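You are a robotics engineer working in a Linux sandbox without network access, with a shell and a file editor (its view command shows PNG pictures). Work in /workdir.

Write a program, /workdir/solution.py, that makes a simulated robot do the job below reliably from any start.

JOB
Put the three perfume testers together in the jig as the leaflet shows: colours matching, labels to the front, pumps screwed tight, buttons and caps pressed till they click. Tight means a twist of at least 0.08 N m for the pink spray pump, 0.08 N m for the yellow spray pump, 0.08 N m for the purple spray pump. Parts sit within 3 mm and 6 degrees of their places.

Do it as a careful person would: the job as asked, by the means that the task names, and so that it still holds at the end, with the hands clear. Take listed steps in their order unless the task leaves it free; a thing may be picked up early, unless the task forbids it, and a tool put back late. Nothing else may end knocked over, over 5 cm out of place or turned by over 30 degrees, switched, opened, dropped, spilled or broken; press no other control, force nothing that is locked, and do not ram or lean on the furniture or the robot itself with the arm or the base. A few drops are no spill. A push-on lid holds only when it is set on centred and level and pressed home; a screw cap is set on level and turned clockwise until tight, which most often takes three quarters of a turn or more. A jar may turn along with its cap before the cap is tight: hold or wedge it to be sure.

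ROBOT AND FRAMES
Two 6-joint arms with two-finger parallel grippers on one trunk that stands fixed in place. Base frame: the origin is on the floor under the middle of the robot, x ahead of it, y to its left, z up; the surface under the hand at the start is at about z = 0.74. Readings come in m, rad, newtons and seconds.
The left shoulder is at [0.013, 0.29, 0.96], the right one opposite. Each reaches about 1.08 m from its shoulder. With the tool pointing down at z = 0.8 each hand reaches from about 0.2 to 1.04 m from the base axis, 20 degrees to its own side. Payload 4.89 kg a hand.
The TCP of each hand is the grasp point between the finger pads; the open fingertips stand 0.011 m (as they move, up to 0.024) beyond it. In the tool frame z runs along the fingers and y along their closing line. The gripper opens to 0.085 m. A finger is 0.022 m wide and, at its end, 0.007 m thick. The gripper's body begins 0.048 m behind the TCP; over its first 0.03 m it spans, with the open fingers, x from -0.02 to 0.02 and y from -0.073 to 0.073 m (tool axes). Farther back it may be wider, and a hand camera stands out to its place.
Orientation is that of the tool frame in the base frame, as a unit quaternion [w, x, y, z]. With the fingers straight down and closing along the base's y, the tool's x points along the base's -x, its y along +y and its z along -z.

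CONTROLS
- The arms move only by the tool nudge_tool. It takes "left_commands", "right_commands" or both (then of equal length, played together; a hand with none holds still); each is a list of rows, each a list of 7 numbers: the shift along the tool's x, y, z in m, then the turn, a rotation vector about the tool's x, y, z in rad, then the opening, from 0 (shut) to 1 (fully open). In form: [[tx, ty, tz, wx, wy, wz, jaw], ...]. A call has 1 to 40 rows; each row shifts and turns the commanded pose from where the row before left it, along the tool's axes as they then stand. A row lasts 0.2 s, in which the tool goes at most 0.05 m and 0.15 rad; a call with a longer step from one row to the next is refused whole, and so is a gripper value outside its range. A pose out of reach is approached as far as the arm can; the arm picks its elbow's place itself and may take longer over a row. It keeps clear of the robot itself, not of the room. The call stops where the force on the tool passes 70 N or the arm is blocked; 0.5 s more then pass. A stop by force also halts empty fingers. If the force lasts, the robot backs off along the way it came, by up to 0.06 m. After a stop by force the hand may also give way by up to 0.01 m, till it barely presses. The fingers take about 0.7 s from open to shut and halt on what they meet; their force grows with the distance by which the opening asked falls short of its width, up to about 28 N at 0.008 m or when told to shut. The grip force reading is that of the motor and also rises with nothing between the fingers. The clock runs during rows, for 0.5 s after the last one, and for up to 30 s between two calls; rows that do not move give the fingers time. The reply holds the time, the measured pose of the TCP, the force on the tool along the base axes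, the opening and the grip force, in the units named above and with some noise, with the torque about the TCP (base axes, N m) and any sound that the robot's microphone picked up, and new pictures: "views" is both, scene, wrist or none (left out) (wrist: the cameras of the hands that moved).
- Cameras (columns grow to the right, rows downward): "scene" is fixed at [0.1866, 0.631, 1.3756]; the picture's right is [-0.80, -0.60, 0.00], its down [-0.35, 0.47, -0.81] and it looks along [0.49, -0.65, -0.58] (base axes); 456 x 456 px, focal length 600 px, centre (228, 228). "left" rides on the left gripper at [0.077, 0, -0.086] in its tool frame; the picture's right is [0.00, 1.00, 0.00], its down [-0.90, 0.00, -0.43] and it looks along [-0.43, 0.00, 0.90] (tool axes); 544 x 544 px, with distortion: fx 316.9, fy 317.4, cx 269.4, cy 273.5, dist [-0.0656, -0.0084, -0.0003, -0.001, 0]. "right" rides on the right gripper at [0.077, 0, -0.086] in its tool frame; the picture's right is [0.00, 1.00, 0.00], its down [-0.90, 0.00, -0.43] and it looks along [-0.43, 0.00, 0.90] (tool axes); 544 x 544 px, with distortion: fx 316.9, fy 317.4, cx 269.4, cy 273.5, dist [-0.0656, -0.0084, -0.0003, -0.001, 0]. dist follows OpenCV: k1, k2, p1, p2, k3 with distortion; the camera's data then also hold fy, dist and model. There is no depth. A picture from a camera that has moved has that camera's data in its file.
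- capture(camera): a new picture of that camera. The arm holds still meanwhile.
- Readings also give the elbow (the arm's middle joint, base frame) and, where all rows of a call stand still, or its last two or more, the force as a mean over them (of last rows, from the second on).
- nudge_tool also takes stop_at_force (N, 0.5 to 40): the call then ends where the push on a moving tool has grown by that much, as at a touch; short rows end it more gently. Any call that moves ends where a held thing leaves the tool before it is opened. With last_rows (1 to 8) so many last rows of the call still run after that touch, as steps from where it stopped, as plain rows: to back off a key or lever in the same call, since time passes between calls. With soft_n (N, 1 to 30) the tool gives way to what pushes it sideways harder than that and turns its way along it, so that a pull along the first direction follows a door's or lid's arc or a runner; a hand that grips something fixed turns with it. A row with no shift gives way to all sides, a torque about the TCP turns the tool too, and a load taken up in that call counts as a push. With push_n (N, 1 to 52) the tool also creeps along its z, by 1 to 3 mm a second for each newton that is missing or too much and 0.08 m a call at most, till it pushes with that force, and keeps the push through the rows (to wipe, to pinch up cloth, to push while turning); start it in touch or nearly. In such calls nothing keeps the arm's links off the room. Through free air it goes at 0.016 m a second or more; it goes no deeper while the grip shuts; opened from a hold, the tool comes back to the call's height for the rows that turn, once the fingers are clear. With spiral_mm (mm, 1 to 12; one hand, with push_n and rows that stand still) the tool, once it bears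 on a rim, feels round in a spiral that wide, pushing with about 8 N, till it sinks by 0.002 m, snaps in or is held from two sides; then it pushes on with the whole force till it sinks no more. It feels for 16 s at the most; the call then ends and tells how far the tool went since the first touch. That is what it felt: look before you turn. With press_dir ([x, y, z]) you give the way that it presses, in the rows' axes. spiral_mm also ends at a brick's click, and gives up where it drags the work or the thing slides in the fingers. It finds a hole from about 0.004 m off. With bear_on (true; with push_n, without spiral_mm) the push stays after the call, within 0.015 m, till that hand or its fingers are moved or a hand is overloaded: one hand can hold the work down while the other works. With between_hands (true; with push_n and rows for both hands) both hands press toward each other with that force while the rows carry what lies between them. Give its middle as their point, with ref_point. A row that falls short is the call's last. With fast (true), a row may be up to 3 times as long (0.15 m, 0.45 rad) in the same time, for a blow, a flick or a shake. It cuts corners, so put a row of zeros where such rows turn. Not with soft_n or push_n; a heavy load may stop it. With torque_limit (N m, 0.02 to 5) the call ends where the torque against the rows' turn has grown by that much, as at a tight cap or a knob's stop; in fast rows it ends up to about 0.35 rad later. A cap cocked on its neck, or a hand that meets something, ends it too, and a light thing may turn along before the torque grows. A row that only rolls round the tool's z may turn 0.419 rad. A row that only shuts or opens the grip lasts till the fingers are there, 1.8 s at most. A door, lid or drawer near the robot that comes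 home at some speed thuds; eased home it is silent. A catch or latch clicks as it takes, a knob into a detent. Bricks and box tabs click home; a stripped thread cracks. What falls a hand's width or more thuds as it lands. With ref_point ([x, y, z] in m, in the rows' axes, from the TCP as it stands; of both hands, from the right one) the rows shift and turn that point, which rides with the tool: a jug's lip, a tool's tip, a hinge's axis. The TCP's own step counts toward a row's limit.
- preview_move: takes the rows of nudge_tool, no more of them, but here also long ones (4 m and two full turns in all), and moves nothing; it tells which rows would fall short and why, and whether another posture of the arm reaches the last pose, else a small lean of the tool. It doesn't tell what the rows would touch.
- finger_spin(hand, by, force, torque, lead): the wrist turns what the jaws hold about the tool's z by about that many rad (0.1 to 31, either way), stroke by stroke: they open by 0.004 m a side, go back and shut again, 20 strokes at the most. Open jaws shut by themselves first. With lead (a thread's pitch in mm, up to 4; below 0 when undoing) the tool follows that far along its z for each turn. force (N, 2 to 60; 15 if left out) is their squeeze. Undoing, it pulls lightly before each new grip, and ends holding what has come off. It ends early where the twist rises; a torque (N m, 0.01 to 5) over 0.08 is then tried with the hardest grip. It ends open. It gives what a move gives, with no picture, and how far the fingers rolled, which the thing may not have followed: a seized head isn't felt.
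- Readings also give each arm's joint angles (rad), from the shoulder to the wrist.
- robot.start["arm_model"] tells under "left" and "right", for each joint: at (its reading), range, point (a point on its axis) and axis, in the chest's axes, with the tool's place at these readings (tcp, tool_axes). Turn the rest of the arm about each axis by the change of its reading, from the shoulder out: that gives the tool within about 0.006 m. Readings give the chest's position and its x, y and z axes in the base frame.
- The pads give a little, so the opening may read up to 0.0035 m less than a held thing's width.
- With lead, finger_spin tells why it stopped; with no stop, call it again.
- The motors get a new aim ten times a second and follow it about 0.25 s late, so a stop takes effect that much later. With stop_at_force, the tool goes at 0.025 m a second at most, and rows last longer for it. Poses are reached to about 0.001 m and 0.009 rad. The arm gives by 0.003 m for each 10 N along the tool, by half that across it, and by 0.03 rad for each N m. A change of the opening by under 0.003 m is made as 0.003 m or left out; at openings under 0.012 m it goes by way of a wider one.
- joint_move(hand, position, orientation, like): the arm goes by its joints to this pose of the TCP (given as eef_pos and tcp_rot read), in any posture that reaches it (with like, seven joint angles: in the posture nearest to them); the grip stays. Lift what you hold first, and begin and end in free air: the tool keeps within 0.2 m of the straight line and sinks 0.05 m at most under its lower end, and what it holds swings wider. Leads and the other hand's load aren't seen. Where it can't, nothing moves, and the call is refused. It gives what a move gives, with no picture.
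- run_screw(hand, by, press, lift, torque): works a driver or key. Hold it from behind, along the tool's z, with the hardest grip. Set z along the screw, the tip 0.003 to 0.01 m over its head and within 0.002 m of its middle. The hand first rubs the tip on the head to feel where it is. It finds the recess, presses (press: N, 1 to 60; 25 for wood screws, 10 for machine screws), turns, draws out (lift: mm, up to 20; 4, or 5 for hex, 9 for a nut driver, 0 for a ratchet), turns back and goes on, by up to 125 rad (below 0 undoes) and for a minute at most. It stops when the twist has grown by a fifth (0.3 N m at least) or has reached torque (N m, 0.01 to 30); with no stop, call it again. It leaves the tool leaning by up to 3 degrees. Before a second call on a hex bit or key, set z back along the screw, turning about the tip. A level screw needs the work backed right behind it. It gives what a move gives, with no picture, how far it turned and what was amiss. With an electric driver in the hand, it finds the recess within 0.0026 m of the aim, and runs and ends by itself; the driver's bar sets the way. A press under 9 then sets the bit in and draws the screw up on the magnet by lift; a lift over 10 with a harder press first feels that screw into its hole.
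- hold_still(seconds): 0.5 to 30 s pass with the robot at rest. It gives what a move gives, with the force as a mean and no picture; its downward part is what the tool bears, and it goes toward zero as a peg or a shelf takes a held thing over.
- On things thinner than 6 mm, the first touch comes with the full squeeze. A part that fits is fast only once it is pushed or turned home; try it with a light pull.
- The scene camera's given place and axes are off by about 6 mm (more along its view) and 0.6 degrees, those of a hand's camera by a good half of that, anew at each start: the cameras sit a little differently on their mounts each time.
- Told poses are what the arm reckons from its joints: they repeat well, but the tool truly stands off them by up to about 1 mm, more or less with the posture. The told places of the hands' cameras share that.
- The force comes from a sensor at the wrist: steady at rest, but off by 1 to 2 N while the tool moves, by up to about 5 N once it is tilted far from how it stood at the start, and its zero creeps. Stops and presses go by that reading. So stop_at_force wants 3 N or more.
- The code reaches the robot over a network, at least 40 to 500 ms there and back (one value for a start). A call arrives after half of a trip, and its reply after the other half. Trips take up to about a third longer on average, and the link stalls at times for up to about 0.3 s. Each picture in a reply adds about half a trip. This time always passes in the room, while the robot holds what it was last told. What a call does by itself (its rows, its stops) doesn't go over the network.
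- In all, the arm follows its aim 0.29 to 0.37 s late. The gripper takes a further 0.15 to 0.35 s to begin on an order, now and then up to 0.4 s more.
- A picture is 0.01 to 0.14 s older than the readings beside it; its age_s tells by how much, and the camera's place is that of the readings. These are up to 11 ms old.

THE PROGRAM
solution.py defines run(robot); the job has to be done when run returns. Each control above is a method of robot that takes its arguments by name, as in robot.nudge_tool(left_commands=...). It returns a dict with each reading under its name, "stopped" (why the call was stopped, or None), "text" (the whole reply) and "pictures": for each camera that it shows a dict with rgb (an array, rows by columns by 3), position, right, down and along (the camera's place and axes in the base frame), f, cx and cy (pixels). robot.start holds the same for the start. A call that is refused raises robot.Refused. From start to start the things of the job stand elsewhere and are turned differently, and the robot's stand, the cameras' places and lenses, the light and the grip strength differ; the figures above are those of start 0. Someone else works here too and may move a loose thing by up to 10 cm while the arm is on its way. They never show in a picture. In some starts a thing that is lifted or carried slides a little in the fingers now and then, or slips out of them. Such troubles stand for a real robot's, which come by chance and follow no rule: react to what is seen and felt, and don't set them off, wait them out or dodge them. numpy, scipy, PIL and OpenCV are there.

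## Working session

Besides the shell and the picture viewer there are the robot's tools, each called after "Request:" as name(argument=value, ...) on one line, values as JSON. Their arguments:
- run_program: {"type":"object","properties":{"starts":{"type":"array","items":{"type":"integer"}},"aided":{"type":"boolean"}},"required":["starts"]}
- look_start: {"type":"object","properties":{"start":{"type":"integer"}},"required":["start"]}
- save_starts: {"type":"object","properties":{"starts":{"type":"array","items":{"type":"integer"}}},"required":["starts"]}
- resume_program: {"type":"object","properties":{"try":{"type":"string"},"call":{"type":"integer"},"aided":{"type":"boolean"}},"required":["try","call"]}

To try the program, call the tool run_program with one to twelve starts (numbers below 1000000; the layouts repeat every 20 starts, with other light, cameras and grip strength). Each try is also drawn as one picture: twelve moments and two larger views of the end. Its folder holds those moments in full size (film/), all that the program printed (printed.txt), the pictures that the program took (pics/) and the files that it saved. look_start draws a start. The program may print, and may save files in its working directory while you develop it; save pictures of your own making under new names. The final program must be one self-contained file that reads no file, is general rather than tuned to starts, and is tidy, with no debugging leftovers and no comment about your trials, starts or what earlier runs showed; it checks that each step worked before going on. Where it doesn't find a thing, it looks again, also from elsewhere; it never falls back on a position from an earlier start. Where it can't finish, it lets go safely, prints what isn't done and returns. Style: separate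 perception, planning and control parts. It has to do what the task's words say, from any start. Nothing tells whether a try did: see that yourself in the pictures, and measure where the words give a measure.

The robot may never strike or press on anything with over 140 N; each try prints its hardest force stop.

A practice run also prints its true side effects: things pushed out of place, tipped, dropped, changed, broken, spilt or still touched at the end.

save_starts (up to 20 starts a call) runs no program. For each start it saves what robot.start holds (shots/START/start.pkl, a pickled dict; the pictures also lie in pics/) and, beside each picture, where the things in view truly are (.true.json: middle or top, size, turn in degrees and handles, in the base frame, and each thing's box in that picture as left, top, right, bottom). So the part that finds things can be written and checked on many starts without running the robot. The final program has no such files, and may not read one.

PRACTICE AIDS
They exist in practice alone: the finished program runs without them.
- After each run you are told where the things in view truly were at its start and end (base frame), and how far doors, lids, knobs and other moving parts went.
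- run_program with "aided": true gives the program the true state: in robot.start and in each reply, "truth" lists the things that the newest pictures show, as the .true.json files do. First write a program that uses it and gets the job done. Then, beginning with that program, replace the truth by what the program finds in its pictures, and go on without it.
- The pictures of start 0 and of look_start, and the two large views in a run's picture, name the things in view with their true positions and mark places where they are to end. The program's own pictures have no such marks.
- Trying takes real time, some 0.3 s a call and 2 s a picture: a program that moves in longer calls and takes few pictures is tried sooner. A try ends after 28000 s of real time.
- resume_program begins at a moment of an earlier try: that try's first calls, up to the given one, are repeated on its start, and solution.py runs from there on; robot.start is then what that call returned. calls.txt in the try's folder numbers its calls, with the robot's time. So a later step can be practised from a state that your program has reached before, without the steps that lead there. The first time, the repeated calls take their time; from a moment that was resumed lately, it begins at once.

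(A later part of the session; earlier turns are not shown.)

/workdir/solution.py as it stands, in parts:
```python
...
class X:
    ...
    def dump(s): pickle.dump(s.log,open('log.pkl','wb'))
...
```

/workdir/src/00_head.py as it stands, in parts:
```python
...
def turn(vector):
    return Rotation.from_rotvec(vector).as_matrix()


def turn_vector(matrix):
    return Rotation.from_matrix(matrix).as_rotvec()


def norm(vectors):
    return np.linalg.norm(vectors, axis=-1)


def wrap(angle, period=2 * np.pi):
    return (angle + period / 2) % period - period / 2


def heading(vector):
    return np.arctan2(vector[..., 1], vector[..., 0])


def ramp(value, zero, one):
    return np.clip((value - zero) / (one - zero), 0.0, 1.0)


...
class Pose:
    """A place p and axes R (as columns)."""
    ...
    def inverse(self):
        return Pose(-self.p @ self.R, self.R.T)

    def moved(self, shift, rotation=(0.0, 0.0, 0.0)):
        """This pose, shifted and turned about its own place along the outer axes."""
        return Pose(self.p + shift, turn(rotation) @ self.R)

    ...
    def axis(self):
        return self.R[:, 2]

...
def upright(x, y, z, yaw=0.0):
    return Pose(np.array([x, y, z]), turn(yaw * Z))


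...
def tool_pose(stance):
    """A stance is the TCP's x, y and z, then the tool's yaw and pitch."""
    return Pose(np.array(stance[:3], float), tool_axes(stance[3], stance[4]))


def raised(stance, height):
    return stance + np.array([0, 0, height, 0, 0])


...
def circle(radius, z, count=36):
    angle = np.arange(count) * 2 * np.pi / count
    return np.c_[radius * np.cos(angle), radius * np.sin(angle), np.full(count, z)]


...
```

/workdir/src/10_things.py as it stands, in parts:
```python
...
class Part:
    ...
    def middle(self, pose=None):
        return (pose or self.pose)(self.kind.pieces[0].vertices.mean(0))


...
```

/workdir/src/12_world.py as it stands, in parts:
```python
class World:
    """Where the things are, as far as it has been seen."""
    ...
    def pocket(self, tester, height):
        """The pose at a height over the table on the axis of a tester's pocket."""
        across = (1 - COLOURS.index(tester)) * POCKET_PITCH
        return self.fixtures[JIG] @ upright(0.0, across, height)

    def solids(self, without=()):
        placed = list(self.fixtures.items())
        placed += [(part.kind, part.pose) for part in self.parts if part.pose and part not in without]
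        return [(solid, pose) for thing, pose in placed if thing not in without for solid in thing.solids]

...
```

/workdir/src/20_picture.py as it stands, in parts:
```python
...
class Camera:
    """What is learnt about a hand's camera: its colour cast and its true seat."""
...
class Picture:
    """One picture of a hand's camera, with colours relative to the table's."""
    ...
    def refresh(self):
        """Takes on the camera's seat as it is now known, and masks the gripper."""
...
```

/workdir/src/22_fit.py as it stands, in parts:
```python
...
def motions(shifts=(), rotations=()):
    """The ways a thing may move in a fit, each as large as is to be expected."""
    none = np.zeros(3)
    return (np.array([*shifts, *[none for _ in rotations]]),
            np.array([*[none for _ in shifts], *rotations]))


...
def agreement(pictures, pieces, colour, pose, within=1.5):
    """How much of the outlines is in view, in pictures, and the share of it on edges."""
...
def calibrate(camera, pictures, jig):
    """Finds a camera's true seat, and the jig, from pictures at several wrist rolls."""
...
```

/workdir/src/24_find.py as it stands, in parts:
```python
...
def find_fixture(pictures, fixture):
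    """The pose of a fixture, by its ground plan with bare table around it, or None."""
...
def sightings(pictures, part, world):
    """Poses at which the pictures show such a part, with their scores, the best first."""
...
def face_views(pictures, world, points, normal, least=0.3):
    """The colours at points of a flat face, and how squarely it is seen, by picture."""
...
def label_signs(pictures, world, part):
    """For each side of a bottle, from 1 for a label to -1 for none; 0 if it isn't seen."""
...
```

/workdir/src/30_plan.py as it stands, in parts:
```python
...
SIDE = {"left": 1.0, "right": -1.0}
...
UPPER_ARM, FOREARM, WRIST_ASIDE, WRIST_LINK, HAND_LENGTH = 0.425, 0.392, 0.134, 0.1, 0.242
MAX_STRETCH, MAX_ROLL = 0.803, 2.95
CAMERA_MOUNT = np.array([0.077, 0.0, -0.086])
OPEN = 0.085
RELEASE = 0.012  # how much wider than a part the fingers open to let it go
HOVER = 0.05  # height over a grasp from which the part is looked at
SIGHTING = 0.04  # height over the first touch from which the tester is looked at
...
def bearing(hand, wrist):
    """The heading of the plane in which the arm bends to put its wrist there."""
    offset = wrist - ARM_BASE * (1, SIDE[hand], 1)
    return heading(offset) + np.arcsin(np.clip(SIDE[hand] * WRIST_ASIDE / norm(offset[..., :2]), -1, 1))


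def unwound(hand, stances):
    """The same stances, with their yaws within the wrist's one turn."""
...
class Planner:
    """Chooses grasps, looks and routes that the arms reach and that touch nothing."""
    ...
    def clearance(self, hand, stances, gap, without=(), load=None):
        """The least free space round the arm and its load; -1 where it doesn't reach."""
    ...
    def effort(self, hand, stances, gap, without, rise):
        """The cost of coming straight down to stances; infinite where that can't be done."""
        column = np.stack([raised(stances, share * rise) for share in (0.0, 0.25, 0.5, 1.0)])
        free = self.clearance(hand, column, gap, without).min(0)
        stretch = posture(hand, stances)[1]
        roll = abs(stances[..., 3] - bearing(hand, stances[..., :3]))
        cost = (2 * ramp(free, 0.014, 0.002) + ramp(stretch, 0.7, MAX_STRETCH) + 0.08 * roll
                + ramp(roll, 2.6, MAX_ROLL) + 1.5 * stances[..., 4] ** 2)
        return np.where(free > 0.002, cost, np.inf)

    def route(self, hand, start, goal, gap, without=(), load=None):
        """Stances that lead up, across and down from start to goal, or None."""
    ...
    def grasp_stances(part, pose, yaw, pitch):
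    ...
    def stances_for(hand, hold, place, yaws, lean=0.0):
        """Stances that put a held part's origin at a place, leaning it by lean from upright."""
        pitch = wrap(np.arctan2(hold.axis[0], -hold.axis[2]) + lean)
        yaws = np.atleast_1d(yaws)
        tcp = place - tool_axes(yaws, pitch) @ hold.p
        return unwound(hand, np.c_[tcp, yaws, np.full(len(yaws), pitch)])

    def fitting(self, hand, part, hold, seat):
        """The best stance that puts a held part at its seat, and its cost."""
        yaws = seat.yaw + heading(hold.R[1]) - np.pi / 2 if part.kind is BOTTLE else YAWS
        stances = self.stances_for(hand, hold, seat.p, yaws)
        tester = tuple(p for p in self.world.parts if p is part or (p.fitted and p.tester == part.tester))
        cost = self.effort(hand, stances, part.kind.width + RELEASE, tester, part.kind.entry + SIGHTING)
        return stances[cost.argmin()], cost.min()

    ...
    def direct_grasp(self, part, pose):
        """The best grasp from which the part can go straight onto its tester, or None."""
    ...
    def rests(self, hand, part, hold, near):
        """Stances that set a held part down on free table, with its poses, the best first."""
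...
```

```bash
cd /workdir; python3 - <<'E'
s=open('/workdir/src/30_plan.py').read()
s=s.replace('''        cost = (2 * ramp(free, 0.014, 0.002) + ramp(stretch, 0.7, MAX_STRETCH) + 0.08 * roll
                + ramp(roll, 2.6, MAX_ROLL) + 1.5 * stances[..., 4] ** 2)
        return np.where(free > 0.002, cost, np.inf)''','''        lean = abs(stances[..., 4])
        cost = (2 * ramp(free, 0.014, 0.002) + ramp(stretch, 0.75, MAX_STRETCH) + 0.08 * roll
                + ramp(roll, 2.6, MAX_ROLL) + 0.4 * ramp(lean, 0.1, 0.2) + 1.5 * lean ** 2)
        return np.where((free > 0.002) & (lean < MAX_LEAN), cost, np.inf)''')
s=s.replace("MAX_STRETCH, MAX_ROLL = 0.803, 2.95","MAX_STRETCH, MAX_ROLL, MAX_LEAN = 0.803, 2.95, 1.05")
open('/workdir/src/30_plan.py','w').write(s)
s=open('/workdir/src/24_find.py').read()
s+='''def turned_to_label(pictures, world, part):
    """A bottle's pose with its label on the -x side, or None; and the signs of its sides."""
    signs = label_signs(pictures, world, part)
    best, second = np.sort(signs)[:-3:-1]
    if second < 0.15 and best > 0.35 or second < -0.35 and best > -0.15:
        return Pose(part.pose.p, part.pose.R @ turn(signs.argmax() * np.pi / 2 * Z)), signs
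    return None, signs


def end_relief(pictures, world, part, pose):
    """How unevenly lit the end at a part's origin looks, as a hollow does; None if unseen."""
    points = np.concatenate([circle(share * part.kind.width, 0.0, 16) for share in (0.05, 0.2, 0.3, 0.42)])
    views = list(face_views(pictures, world, pose(points), -pose.axis, 0.42))
    if not views:
        return None
    rgb, _ = max(views, key=lambda view: view[1])
    return np.subtract(*np.percentile(np.log(rgb.mean(-1)), (88, 12)))


def end_over_end(part, pose):
    """The pose of a cap or button that fills the same space the other way round."""
    return Pose(pose(part.kind.solids[0].high * Z), pose.R @ turn(np.pi * X))


def freedom_of(pose):
    """How a resting part can move; a lying one may be off in its height and slope too."""
    return ON_TABLE


def track(pictures, part, pose, reaches=(8, 5, 3, 2)):
    """A resting part's pose, fitted from near it, or None if the pictures don't show it there."""
    pieces = part.kind.pieces
    pose = fit(pictures, pieces, part.colour, pose, reaches=reaches, pivot=part.middle(pose))
    seen, met = agreement(pictures, pieces, part.colour, pose, within=2)
    return pose if seen > 0.15 and met > 0.5 else None


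def in_hand(picture, part, hold):
    """A held part's pose in the tool's frame, fitted from near it, or None."""
    tool, pieces = picture.tool, part.kind.pieces
    sliding = motions([0.003 * tool.R[:, 0], 0.001 * tool.R[:, 1], 0.003 * tool.R[:, 2]], [0.06 * tool.R[:, 1]])
    pose = tool @ hold
    pose = fit([picture], pieces, part.colour, pose, sliding, (10, 6, 3, 2), pose(part.kind.grip * Z))
    seen, met = agreement([picture], pieces, part.colour, pose, within=2)
    return tool.inverse() @ pose if seen > 0.1 and met > 0.45 else None


'''
open('/workdir/src/24_find.py','w').write(s)
E
cat > src/40_control.py <<'E'
# ---------------------------------------------------------------------------
# Control
# ---------------------------------------------------------------------------

class Setback(Exception):
    """A step did not work out; it may be tried again."""


class Arm:
    """Moves one arm by stances, and takes the pictures of its camera."""

    def __init__(self, robot, hand):
        self.robot, self.hand, self.camera = robot, hand, Camera()
        self.reply = robot.start
        self.opening = self.gap
        self.aim = self.stance = None
        self._take_measured()

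    @property
    def gap(self):
        return self.reply[f"{self.hand}_finger_gap"]

    @property
    def tool(self):
        w, x, y, z = self.reply[f"{self.hand}_tcp_rot"]
        return Pose(np.array(self.reply[f"{self.hand}_eef_pos"]), Rotation.from_quat([x, y, z, w]).as_matrix())

    def _take_measured(self):
        """Goes on from the measured pose, after the arm has left the commanded one."""
        self.aim = self.tool
        axes = self.aim.R
        self.stance = unwound(self.hand, np.r_[
            self.aim.p, heading(axes[:, 1]) - np.pi / 2, np.arctan2(axes[2, 0], -axes[2, 2])])

    def _row_to(self, pose):
        step = self.aim.inverse() @ pose
        self.aim = pose
        return [*map(float, step.p), *map(float, turn_vector(step.R)), min(float(self.opening) / OPEN, 1.0)]

    def _send(self, rows, **options):
        for first in range(0, len(rows), 40):
            self.reply = self.robot.nudge_tool(**{f"{self.hand}_commands": rows[first:first + 40]}, **options)
            if self.reply["stopped"]:
                self._take_measured()
                return False
        return True

    def move(self, path, step=0.035, rest=1, **options):
        """Goes through stances; False if it was stopped on the way."""
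        rows = []
        for goal in np.atleast_2d(path):
            change = goal - self.stance
            count = int(np.ceil(max(norm(change[:3]) / step, norm(change[3:]) / 0.12)))
            rows += [self._row_to(tool_pose(stance))
                     for stance in np.linspace(self.stance, goal, count + 1)[1:]]
            self.stance = goal
        rows += [self._row_to(tool_pose(self.stance)) for _ in range(max(rest, not rows))]
        if not self._send(rows, **options):
            return False
        miss = self.tool.p - self.aim.p
        twist = turn_vector(self.tool.R @ self.aim.R.T)
        if norm(miss) > 0.012 or norm(twist) > 0.06:
            self._take_measured()
            return False
        self.aim = self.aim.moved((0.9 if norm(miss) > 0.0015 else 0.4) * miss, 0.4 * twist)
        return True

    def go(self, path, **options):
        if not self.move(path, **options):
            raise Setback(f"the {self.hand} arm was held up")

    def settle(self, stance, within):
        """Goes to a stance and corrects until the TCP is that close to it sideways."""
        for _ in range(7):
            self.go(stance)
            if norm((self.tool.p - stance[:3])[:2]) < within:
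                break

    def press(self, stance, force):
        """Creeps toward a stance until something pushes back; True if something did."""
        return not self.move(stance, step=0.02, rest=0, stop_at_force=force)

    def set_opening(self, opening):
        self.opening = opening
        self._send([self._row_to(self.aim)])
        return self.gap

    def feel_in(self, force):
        """Feels round for the hole under a held part, and pushes it down into it."""
        self._send([self._row_to(self.aim)] * 5, push_n=force, spiral_mm=4,
                   press_dir=[float(value) for value in -self.aim.R[2]])
        self._take_measured()

    def spin(self, angle, **options):
        """Turns what is between the fingers; gives how far they rolled."""
        self.reply = self.robot.finger_spin(hand=self.hand, by=angle, **options)
        self.opening = self.gap
        self._take_measured()
        return abs(self.reply.get("fingers rolled", 0.0))

    def heard_click(self):
        return any(sound in str(self.reply.get("heard")) for sound in ("snap", "click"))

    def look(self):
        shot = self.robot.capture(camera=self.hand)["pictures"][self.hand]
        return Picture(shot, self.camera, self.tool, self.gap)


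E
cat > src/50_job.py <<'E'
# ---------------------------------------------------------------------------
# The job
# ---------------------------------------------------------------------------

SURVEY = {"left": [(0.56, 0.1), (0.8, 0.14), (0.82, 0.42), (0.55, 0.4)],
          "right": [(0.56, -0.1), (0.8, -0.14), (0.8, -0.34), (0.55, -0.34)]}
SURVEY_HEIGHT = 1.04  # the fingers clear the leaflet
PARKED = {hand: np.array([0.45, 0.48 * SIDE[hand], SURVEY_HEIGHT, 0.0, 0.0]) for hand in HANDS}
TIGHT = 0.13  # N m; the job asks for 0.08
ATTEMPTS = 8


class Job:
    def __init__(self, robot):
        self.world = World()
        self.planner = Planner(self.world)
        self.arms = {hand: Arm(robot, hand) for hand in HANDS}
        self.active = None  # the arm that is out over the table
        self.pictures = []  # the latest ones, for as long as nothing has moved
        self.held = self.hold = None  # the part in the active hand, and its pose in the tool

    # ---- moving about

    def park(self, arm):
        self.travel(arm, PARKED[arm.hand], OPEN)
        self.active = None

    def use(self, hand):
        arm = self.arms[hand]
        if self.active not in (None, arm):
            self.park(self.active)
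        self.active = arm
        return arm

    def travel(self, arm, goal, opening=None, rest=1):
        """Goes to a stance by a free route, with what the hand holds."""
        without, load = (), None
        if self.held:
            without = (self.held,)
            load = self.hold(np.concatenate(
                [box(s.half_x + s.radius, s.half_y + s.radius, s.low, s.high) for s in self.held.kind.solids]))
        path = self.planner.route(arm.hand, arm.stance, goal, max(arm.gap, opening or 0), without, load)
        if path is None:
            raise Setback(f"no free way for the {arm.hand} arm")
        if opening is not None and abs(opening - arm.opening) > 0.001:
            if path[0][2] > arm.stance[2]:
                arm.go(path[0], rest=0)
            arm.opening, rest = opening, max(rest, 3)
        arm.go(path, rest=rest)

    def look_from(self, hand, stance):
        arm = self.use(hand)
        self.travel(arm, stance, OPEN, rest=2)
        self.pictures = self.pictures[-11:] + [arm.look()]
        return self.pictures[-1]

    def look_at(self, point, side, slant):
        view = self.planner.look(point, side, slant)
        return view and self.look_from(*view)

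    # ---- finding the things

    def survey(self, shift=(0.0, 0.0)):
        """Pictures of the whole table from above."""
        self.pictures = []
        for hand in HANDS:
            for x, y in SURVEY[hand]:
                self.look_from(hand, np.array([x + shift[0], y + shift[1], SURVEY_HEIGHT, 0.0, 0.0]))
        return self.pictures

    def find_fixtures(self):
        for shift in ((0, 0), (-0.07, 0.04), (-0.03, -0.05)):
            pictures = self.survey(shift)
            for fixture in (JIG, BLOCK, LEAFLET):
                pose = self.world.fixtures.get(fixture) or find_fixture(pictures, fixture)
                if pose:
                    self.world.fixtures[fixture] = pose
            if len(self.world.fixtures) == 3:
                return
        raise Setback("the jig, the pump block and the leaflet were not all found")

    def calibrate_cameras(self):
        survey, jigs = list(self.pictures), []
        for hand in reversed(HANDS):
            arm, jig = self.use(hand), self.world.fixtures[JIG]
            pictures = [picture for picture in survey if picture.camera is arm.camera]
            for ahead, aside, height, roll in ((0.02, 0.08, 0.87, 0.0), (0.02, -0.08, 0.87, 0.0), (0.0, 0.0, 0.88, 1.4),
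                                               (0.0, 0.0, 0.9, 2.7), (0.0, 0.0, 0.9, -2.7), (0.0, 0.0, 0.88, -1.4)):
                place = jig(np.array([ahead, aside, height - TABLE]))
                stance = np.r_[place, roll and bearing(hand, place) + roll, 0.0]
                if self.planner.clearance(hand, stance[None], OPEN)[0] > 0.025:
                    pictures.append(self.look_from(hand, stance))
            jig = calibrate(arm.camera, pictures, jig)
            if agreement(pictures, JIG.pieces, JIG.colour, jig)[1] < 0.6:
                raise Setback(f"the {hand} camera's pictures of the jig don't agree")
            arm.camera.calibrated = True
            jigs.append(jig)
        self.world.fixtures[JIG] = upright(*(jigs[0].p + jigs[1].p) / 2, (jigs[0].yaw + jigs[1].yaw) / 2)
        for picture in survey:
            picture.refresh()
        self.pictures = survey

    def find_missing(self, pictures):
        """Looks in the pictures for the parts whose places aren't known."""
        for part in self.world.parts:
            if part.pose is None:
                found = sightings(pictures, part, self.world)
                part.pose, part.oriented = found[0][1] if found else None, False

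    def search(self, part):
        for shift in ((0, 0), (-0.07, 0.04), (-0.03, -0.05)):
            if part.pose is None:
                self.find_missing(self.survey(shift))
        if part.pose is None:
            raise Setback("it was not found")

    def lose(self, part, reason):
        """Forgets a part's place, after a first look round for where it has got to."""
        place, part.pose, self.pictures = part.middle(), None, []
        for side in (np.pi, np.pi / 2):
            self.look_at(np.r_[place[:2], TABLE + 0.08], side, 0.2)
        self.find_missing(self.pictures)
        raise Setback(reason)

    def orient(self, part):
        """Looks round a part until it is seen where its label, or its open end, is."""
        if part.kind is BOTTLE:
            tried = np.zeros(4)
            while not part.oriented:
                pose, signs = turned_to_label(self.pictures, self.world, part)
                if pose:
                    part.pose, part.oriented = pose, True
                    break
                sides = part.pose.yaw + np.pi + np.arange(4) * np.pi / 2
                quarter = (3 * abs(signs) + 0.3 * np.cos(sides) + 10 * tried).argmin()
                if tried[quarter]:
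                    self.lose(part, "its label was not seen")
                tried[quarter] = 1
                self.look_again(part, sides[quarter], 0.75)
        elif part.kind is not PUMP and abs(part.pose.axis[2]) < 0.7 and not part.oriented:
            for side in heading(part.pose.axis) + np.array([0, np.pi]):
                self.look_again(part, side, 0.8)
            ways = (part.pose, end_over_end(part, part.pose))
            relief = [end_relief(self.pictures[-2:], self.world, part, pose) for pose in ways]
            note("relief", part, relief)
            part.pose = ways[np.argmax([0.25 if value is None else value for value in relief])]
        part.oriented = True

    def look_again(self, part, side, slant):
        picture = self.look_at(part.middle(), side, slant)
        if picture:
            pose = track([picture], part, part.pose)
            if pose is None or norm(part.middle(pose) - part.middle()) > 0.006:
                self.lose(part, "it is no longer where it was")

    # ---- picking up

    def regrasp(self, part, grasp):
        """The same grasp, on the part as it has now been seen."""
        yaw = grasp.stance[3]
        if abs(part.pose.axis[2]) < 0.7:
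            yaw += wrap(heading(part.pose.axis) - yaw, np.pi)
        elif part.kind is BOTTLE:
            yaw += wrap(part.pose.yaw - yaw, np.pi / 2)
        return self.planner.grasp_stances(part, part.pose, yaw, grasp.stance[4])

    def pick(self, part, grasp):
        arm = self.use(grasp.hand)
        planned = part.middle()
        self.travel(arm, raised(grasp.stance, HOVER), grasp.opening, rest=2)
        for still in range(2):
            picture = arm.look()
            pose = track([picture], part, part.pose)
            note("hover", part, pose, picture)
            if (pose is None or norm(part.middle(pose) - planned) > 0.008
                    or still and norm(part.middle(pose) - part.middle()) > 0.002):
                self.lose(part, "it is no longer where it was")
            part.pose = pose
            stance = self.regrasp(part, grasp)
            arm.settle(raised(stance, HOVER), 0.0008)
        if arm.press(stance, 6):
            arm.go(raised(arm.stance, HOVER))
            self.lose(part, "the fingers met something")
        arm.settle(stance, 0.001)
        picture = arm.look()
        pose = track([picture], part, part.pose)
        note("last", part, pose, picture)
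        if pose is None or norm(part.middle(pose) - part.middle()) > 0.003:
            arm.go(raised(stance, HOVER))
            self.lose(part, "it is not between the fingers")
        if abs(arm.set_opening(0.0) - part.kind.width) > 0.003:
            arm.set_opening(grasp.opening)
            arm.go(raised(stance, HOVER))
            self.lose(part, "the fingers did not close on it")
        hold = arm.tool.inverse() @ part.pose
        self.held, self.hold = part, hold.moved(-(hold(part.kind.grip * Z))[1] * Y)
        note("shut", part, self.hold, arm.look())
        self.pictures = []
        arm.go(raised(stance, HOVER + (0.02 if part.kind is PUMP else 0.0)), step=0.015)
        self.check_hold(arm)

    def check_hold(self, arm):
        """Makes sure that the part is still in the hand, and takes note of a slide."""
        part, picture = self.held, arm.look()
        if arm.gap < part.kind.width - 0.005:
            part.pose, self.held = arm.tool @ self.hold, None
            self.lose(part, "it slipped from the fingers")
        hold = in_hand(picture, part, self.hold)
        note("held", part, self.hold, hold, picture)
        return picture

    def release(self, arm):
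        part = self.held
        part.pose, self.held = arm.tool @ self.hold, None
        arm.set_opening(part.kind.width + RELEASE)

    def set_down(self, arm):
        """Puts the held part on a free spot of the table."""
        part = self.held
        for stance, rest in self.planner.rests(arm.hand, part, self.hold, arm.tool.p):
            if self.planner.direct_grasp(part, rest):
                break
        else:
            raise Setback("there is no place to set it down")
        self.travel(arm, raised(stance, HOVER))
        self.check_hold(arm)
        arm.press(raised(stance, -0.006), 3)
        self.release(arm)
        part.pose = rest
        arm.go(raised(arm.stance, HOVER))

    # ---- putting together

    def sight(self, picture, part):
        """Where a part has to go, going by what it is to sit on."""
        seat = self.world.pocket(part.tester, part.kind.seat)
        if part.kind is BOTTLE:
            return seat
        base = self.world.part(KINDS[KINDS.index(part.kind) - 1], part.tester)
        pose = track([picture], base, base.pose, reaches=(5, 3, 2))
        note("sight", part, pose and (pose.p - seat.p), picture)
        if pose and norm((pose.p - seat.p)[:2]) < 0.003:
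            return upright(*pose.p[:2], seat.p[2], seat.yaw)
        return seat

    def height_over(self, arm, seat):
        return arm.tool(self.hold.p)[2] - seat.p[2]

    def bring_over(self, arm, part):
        """Brings the held part exactly over its tester; gives its seat and the stance there."""
        seat = self.world.pocket(part.tester, part.kind.seat)
        stance, cost = self.planner.fitting(arm.hand, part, self.hold, seat)
        if not np.isfinite(cost):
            raise Setback("it can't be fitted as it is held")
        self.travel(arm, raised(stance, part.kind.entry + SIGHTING), rest=2)
        seat = self.sight(self.check_hold(arm), part)
        stance = self.planner.stances_for(arm.hand, self.hold, seat.p, stance[3])[0]
        arm.settle(raised(stance, part.kind.entry + 0.005), 0.0004 if part.kind is BUTTON else 0.0007)
        return seat, stance

    def insert(self, arm, part):
        for _ in range(3):
            seat, stance = self.bring_over(arm, part)
            clicks = part.kind in (BUTTON, CAP)
            arm.press(raised(stance, -0.008), 5)
            note("touch", part, self.height_over(arm, seat), arm.reply.get("heard"))
            if clicks and not arm.heard_click() and self.height_over(arm, seat) < 0.003:
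                arm.press(raised(stance, -0.012), 16)
                note("push", part, self.height_over(arm, seat), arm.reply.get("heard"))
            if arm.heard_click() if clicks else self.height_over(arm, seat) < (0.008 if part.kind is PUMP else 0.004):
                self.release(arm)
                part.pose = seat
                return
            arm.go(raised(stance, part.kind.entry + SIGHTING), step=0.015)
        raise Setback("it would not go in")

    def screw(self, arm, part):
        """Turns a pump that sits on its bottle's neck until it is tight."""
        loose = part.pose.moved(0.004 * Z)
        stance = self.planner.grasp_stances(part, loose, np.array(arm.stance[3]), np.array(0.0))
        arm.settle(stance, 0.0008)
        rolled = 0.0
        for _ in range(3):
            rolled += arm.spin(20, force=20, torque=TIGHT, lead=2)
            note("spin", part, rolled, arm.reply["stopped"], arm.tool.p - stance[:3])
            if "torque" in str(arm.reply["stopped"]):
                return
        raise Setback("it did not come tight")

    def assemble(self, part):
        self.search(part)
        self.orient(part)
        grasp = self.planner.grasp(part)
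        if grasp is None:
            self.lose(part, "no grasp reaches it")
        note("grasp", part, grasp.hand, grasp.stance, grasp.opening, grasp.rest)
        self.pick(part, grasp)
        arm = self.active
        if grasp.rest:
            return self.set_down(arm)
        self.insert(arm, part)
        if part.kind is PUMP:
            self.screw(arm, part)
        arm.go(raised(arm.stance, 0.06), step=0.02, rest=2)
        note("done", part, arm.look())
        part.fitted = True

    def let_go(self):
        if self.held:
            self.set_down(self.active)

    def run(self):
        try:
            for hand in HANDS:
                arm = self.arms[hand]
                arm.go([raised(arm.stance, max(SURVEY_HEIGHT - arm.stance[2], 0))])
            self.park(self.arms["right"])
            self.find_fixtures()
            self.calibrate_cameras()
            self.find_missing(self.pictures)
            note("survey", self.world)
            for bottle in self.world.parts[:3]:
                if bottle.pose:
                    pose, _ = turned_to_label(self.pictures, self.world, bottle)
                    bottle.pose, bottle.oriented = pose or bottle.pose, bool(pose)
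            for part in self.world.parts:
                for _ in range(ATTEMPTS):
                    try:
                        self.assemble(part)
                    except Setback as setback:
                        print(f"{part}: {setback}")
                        self.let_go()
                    if part.fitted:
                        break
                else:
                    break
            self.park(self.active)
        except Setback as setback:
            print(f"Stopping: {setback}")
        undone = [str(part) for part in self.world.parts if not part.fitted]
        print("Not done: " + ", ".join(undone) if undone else "All three testers are together.")


def run(robot):
    Job(robot).run()
E
cat > dev/trace.py <<'E'


# ======== development only ========
import pickle, traceback, builtins, time as _time
np.set_printoptions(precision=4, suppress=True, linewidth=200)
_LOG=[]; _NOTES=[]; _S={'n':0,'t':0,'truth':[],'job':None}
def _out(*a):
    with open('out.txt','a') as f: builtins.print(f"[{_S['n']} {_S['t']:.0f}s]",*a,file=f)
def print(*a):
    _out('>>',*a); builtins.print(*a)
def _things(r):
    t=r.get('truth') or []
    return t.get('things',[]) if isinstance(t,dict) else t
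_COLS={'rose':'pink','mimosa':'yellow','violet':'purple','spray':'white'}
def _true(part,pose,T=None):
    T=[t for t in (T or _S['truth']) if t['name'].endswith(part.kind.name) and _COLS.get(t['name'].split()[0],t['name'].split()[0])==part.colour]
    if not T or pose is None: return 'no truth'
    lo=min(s.low for s in part.kind.solids); hi=max(s.high for s in part.kind.solids); c=pose((lo+hi)/2*Z)
    t=min(T,key=lambda t:norm(c-t['centre']))
    s=f"err {((c-t['centre'])*1000).round(1)} tilt {np.degrees(np.arccos(np.clip(pose.axis[2],-1,1))):.0f}/{t['tilt']}"
    if part.kind is BOTTLE: s+=f" dyaw {wrap(np.degrees(pose.yaw)-t['yaw']-90,360):.0f}"
    elif t['tilt']>45: s+=f" dyaw {wrap(np.degrees(heading(pose.axis))-t['yaw'],360):.0f}"
    return s
def note(what,*a):
    if what=='survey':
        W=a[0]; T=[t for e in _LOG if e['call']=='capture' for t in _things(e['reply'])]
        for f,p in W.fixtures.items(): _out(f.name,p.p,round(p.yaw,4))
        for h,arm in _S['job'].arms.items(): _out('seat',h,arm.camera.seat.p*1000,turn_vector(arm.camera.seat.R)*1000)
        for p in W.parts: _out('  ',p,p.pose and p.pose.p.round(3),_true(p,p.pose,T))
        _NOTES.append((_S['n'],what,{f.name:(p.p,p.R) for f,p in W.fixtures.items()},{h:(arm.camera.seat.p,arm.camera.seat.R,arm.camera.table_tint) for h,arm in _S['job'].arms.items()}))
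        return
    part=a[0]; o=[]; pic=a[-1] if isinstance(a[-1],Picture) else None
    for x in a[1:]:
        if isinstance(x,Picture): continue
        if isinstance(x,Pose):
            if what in('held','shut'): o.append(f"[{(x.p*1000).round(1)} {np.degrees(np.arctan2(x.axis[0],-x.axis[2])):.1f} {_true(part,pic.tool@x)}]")
            else: o.append(_true(part,x))
        else: o.append(round(x,4) if isinstance(x,float) else x)
    if what=='done': o.append(_true(part,part.pose))
    _out(what,part.tester,part.kind.name,*o)
    _NOTES.append((_S['n'],what,part.kind.name,part.tester,part.pose and (part.pose.p,part.pose.R),[(x.p,x.R) for x in a[1:] if isinstance(x,Pose)]))
class _Spy:
    def __init__(s,robot): s._r=robot; s.start=robot.start; s.Refused=robot.Refused
    def __getattr__(s,name):
        def call(**k):
            r=getattr(s._r,name)(**k); _S['n']+=1; _S['t']=r.get('time_s',_S['t'])
            if _things(r): _S['truth']=_things(r)
            _LOG.append({'n':_S['n'],'call':name,'args':k,'reply':{q:(v if q!='pictures' else {h:{a:b for a,b in p.items() if a!='rgb'} for h,p in v.items()}) for q,v in r.items()}})
            extra=[l for l in r['text'].split('\n') if l and not l.startswith(('left_','right_','chest','time_s','left joints','right joints','stopped in row','fingers rolled','strokes','stops so far'))]
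            if name!='capture' and extra and extra!=['heard: snap']: _out('   !',name,[e[:200] for e in extra])
            elif r.get('stopped') and 'as was asked' not in r['stopped']: _out('   !',name,r['stopped'])
            return r
        return call
def run(robot):
    t0=_time.process_time()
    try:
        _S['job']=Job(_Spy(robot)); _S['job'].run()
    except Exception: _out(traceback.format_exc()); builtins.print('CRASH')
    _out('cpu',round(_time.process_time()-t0))
    pickle.dump({'log':_LOG,'notes':_NOTES},open('trace.pkl','wb'))
E
cat > build.sh <<'E'
#!/bin/bash
# ./build.sh dev  -> solution.py with tracing ; ./build.sh -> clean solution.py (note(...) lines removed)
cd /workdir
if [ "$1" = dev ]; then cat src/*.py dev/trace.py > solution.py; else cat src/*.py | grep -v '^ *note(' > solution.py; fi
python3 -c "import ast;ast.parse(open('solution.py').read())" && wc -l solution.py
E
chmod +x build.sh; ./build.sh dev
```

```text
1425 solution.py
```

Request:
run_program(starts=[0,1,3], aided=true)

```text
start 0: the program ran to its end; ended at 781 s after 434 calls; force stops 0; side effects: none; picture: runs/010_start0/film.png
truly, at the start (base frame, m): rose tester bottle middle [0.569, 0.193, 0.777], turned -105.0 degrees; mimosa tester bottle middle [0.794, 0.074, 0.777], turned -87.0 degrees; violet tester bottle middle [0.736, 0.217, 0.777], turned -156.0 degrees; pink spray pump middle [0.789, -0.273, 0.79], turned -82.0 degrees; spray button middle [0.538, -0.098, 0.747], turned -96.0 degrees; pink tester cap middle [0.573, 0.303, 0.76], turned -112.0 degrees; yellow spray pump middle [0.798, -0.331, 0.79], turned -82.0 degrees; spray button middle [0.674, -0.193, 0.747], turned -133.0 degrees; yellow tester cap middle [0.658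, 0.367, 0.756], turned -44.0 degrees; purple spray pump middle [0.781, -0.216, 0.79], turned -82.0 degrees; spray button middle [0.513, -0.271, 0.747], turned -86.0 degrees; purple tester cap middle [0.643, 0.222, 0.756], turned -71.0 degrees; pump block middle [0.789, -0.273, 0.771], turned -82.0 degrees
truly, at the end (base frame, m): rose tester bottle middle [0.65, 0.07, 0.785], turned -90.0 degrees; mimosa tester bottle middle [0.65, 0.0, 0.785], turned -89.0 degrees; violet tester bottle middle [0.65, -0.07, 0.785], turned -90.0 degrees; pink tester cap middle [0.65, 0.07, 0.83], turned -120.0 degrees; yellow tester cap middle [0.65, 0.0, 0.83], turned 151.0 degrees; purple tester cap middle [0.65, -0.07, 0.829], turned 150.0 degrees
cap of the pink tester: it would not go in
cap of the yellow tester: it would not go in
cap of the purple tester: it would not go in
All three testers are together.

start 1: the program ran to its end; ended at 391 s after 219 calls; force stops 0; side effects: none; picture: runs/010_start1/film.png
truly, at the start (base frame, m): rose tester bottle middle [0.772, 0.191, 0.777], turned -173.0 degrees; mimosa tester bottle middle [0.688, 0.429, 0.777], turned 136.0 degrees; violet tester bottle middle [0.747, 0.359, 0.777], turned -13.0 degrees; pink spray pump middle [0.786, -0.311, 0.79], turned -80.0 degrees; spray button middle [0.576, -0.152, 0.747], turned -160.0 degrees; pink tester cap middle [0.637, 0.232, 0.76], turned -87.0 degrees; yellow spray pump middle [0.797, -0.368, 0.79], turned -80.0 degrees; spray button middle [0.59, -0.328, 0.747], turned -99.0 degrees; yellow tester cap middle [0.7, 0.271, 0.756], turned -111.0 degrees; purple spray pump middle [0.776, -0.254, 0.79], turned -80.0 degrees; spray button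 middle [0.663, -0.288, 0.747], turned -156.0 degrees; purple tester cap middle [0.812, 0.012, 0.756], turned 2.0 degrees; pump block middle [0.786, -0.311, 0.771], turned -80.0 degrees
truly, at the end (base frame, m): rose tester bottle middle [0.7, 0.02, 0.785], turned -90.0 degrees; mimosa tester bottle middle [0.688, 0.429, 0.777], turned 136.0 degrees; violet tester bottle middle [0.747, 0.359, 0.777], turned -13.0 degrees; pink spray pump middle [0.786, -0.311, 0.79], turned -80.0 degrees; spray button middle [0.576, -0.152, 0.747], turned -160.0 degrees; pink tester cap middle [0.637, 0.232, 0.76], turned -87.0 degrees; yellow spray pump middle [0.797, -0.368, 0.79], turned -80.0 degrees; spray button middle [0.59, -0.328, 0.747], turned -99.0 degrees; yellow tester cap middle [0.7, 0.271, 0.756], turned -111.0 degrees; purple tester cap middle [0.812, 0.012, 0.756], turned 2.0 degrees
bottle of the yellow tester: it is not between the fingers
bottle of the yellow tester: it is not between the fingers
bottle of the yellow tester: it is not between the fingers
bottle of the yellow tester: it is not between the fingers
bottle of the yellow tester: it is not between the fingers
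bottle of the yellow tester: it is not between the fingers
bottle of the yellow tester: it is not between the fingers
bottle of the yellow tester: it is not between the fingers
Not done: bottle of the yellow tester, bottle of the purple tester, pump of the pink tester, pump of the yellow tester, pump of the purple tester, button of the pink tester, button of the yellow tester, button of the purple tester, cap of the pink tester, cap of the yellow tester, cap of the purple tester

start 3: the program ran to its end; ended at 534 s after 180 calls; force stops 0; side effects: tester pump0 is still touched; picture: runs/010_start3/film.png
truly, at the start (base frame, m): rose tester bottle middle [0.74, 0.356, 0.777], turned 66.0 degrees; mimosa tester bottle middle [0.728, 0.019, 0.777], turned -133.0 degrees; violet tester bottle middle [0.523, 0.274, 0.777], turned 37.0 degrees; pink spray pump middle [0.678, -0.162, 0.79], turned -101.0 degrees; spray button middle [0.645, -0.027, 0.747], turned -75.0 degrees; pink tester cap middle [0.554, 0.365, 0.756], turned 170.0 degrees; yellow spray pump middle [0.668, -0.219, 0.79], turned -101.0 degrees; spray button middle [0.531, -0.07, 0.747], turned -113.0 degrees; yellow tester cap middle [0.545, 0.453, 0.756], turned -66.0 degrees; purple spray pump middle [0.689, -0.105, 0.79], turned -101.0 degrees; spray button middle [0.499, -0.189, 0.747], turned -91.0 degrees; purple tester cap middle [0.728, 0.256, 0.756], turned 174.0 degrees; pump block middle [0.678, -0.162, 0.771], turned -101.0 degrees; leaflet middle [0.907, 0.053, 0.873], turned -99.0 degrees
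truly, at the end (base frame, m): rose tester bottle middle [0.6, 0.17, 0.785], turned -90.0 degrees; mimosa tester bottle middle [0.6, 0.1, 0.785], turned -90.0 degrees; violet tester bottle middle [0.6, 0.03, 0.785], turned -90.0 degrees; pink spray pump middle [0.599, 0.17, 0.902], turned -83.0 degrees; spray button middle [0.645, -0.027, 0.747], turned -75.0 degrees; pink tester cap middle [0.554, 0.365, 0.756], turned 170.0 degrees; yellow spray pump middle [0.668, -0.219, 0.79], turned -101.0 degrees; spray button middle [0.531, -0.07, 0.747], turned -113.0 degrees; yellow tester cap middle [0.545, 0.453, 0.756], turned -66.0 degrees; purple spray pump middle [0.599, 0.171, 0.797], turned -53.0 degrees; spray button middle [0.499, -0.189, 0.747], turned -91.0 degrees; purple tester cap middle [0.728, 0.256, 0.756], turned 174.0 degrees; leaflet middle [0.907, 0.053, 0.873], turned -99.0 degrees; pump block middle [0.678, -0.162, 0.771], turned -101.0 degrees
bottle of the purple tester: it is no longer where it was
pump of the pink tester: it did not come tight
pump of the pink tester: it is no longer where it was
pump of the pink tester: it would not go in
Stopping: there is no place to set it down
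Not done: pump of the pink tester, pump of the yellow tester, pump of the purple tester, button of the pink tester, button of the yellow tester, button of the purple tester, cap of the pink tester, cap of the yellow tester, cap of the purple tester
```

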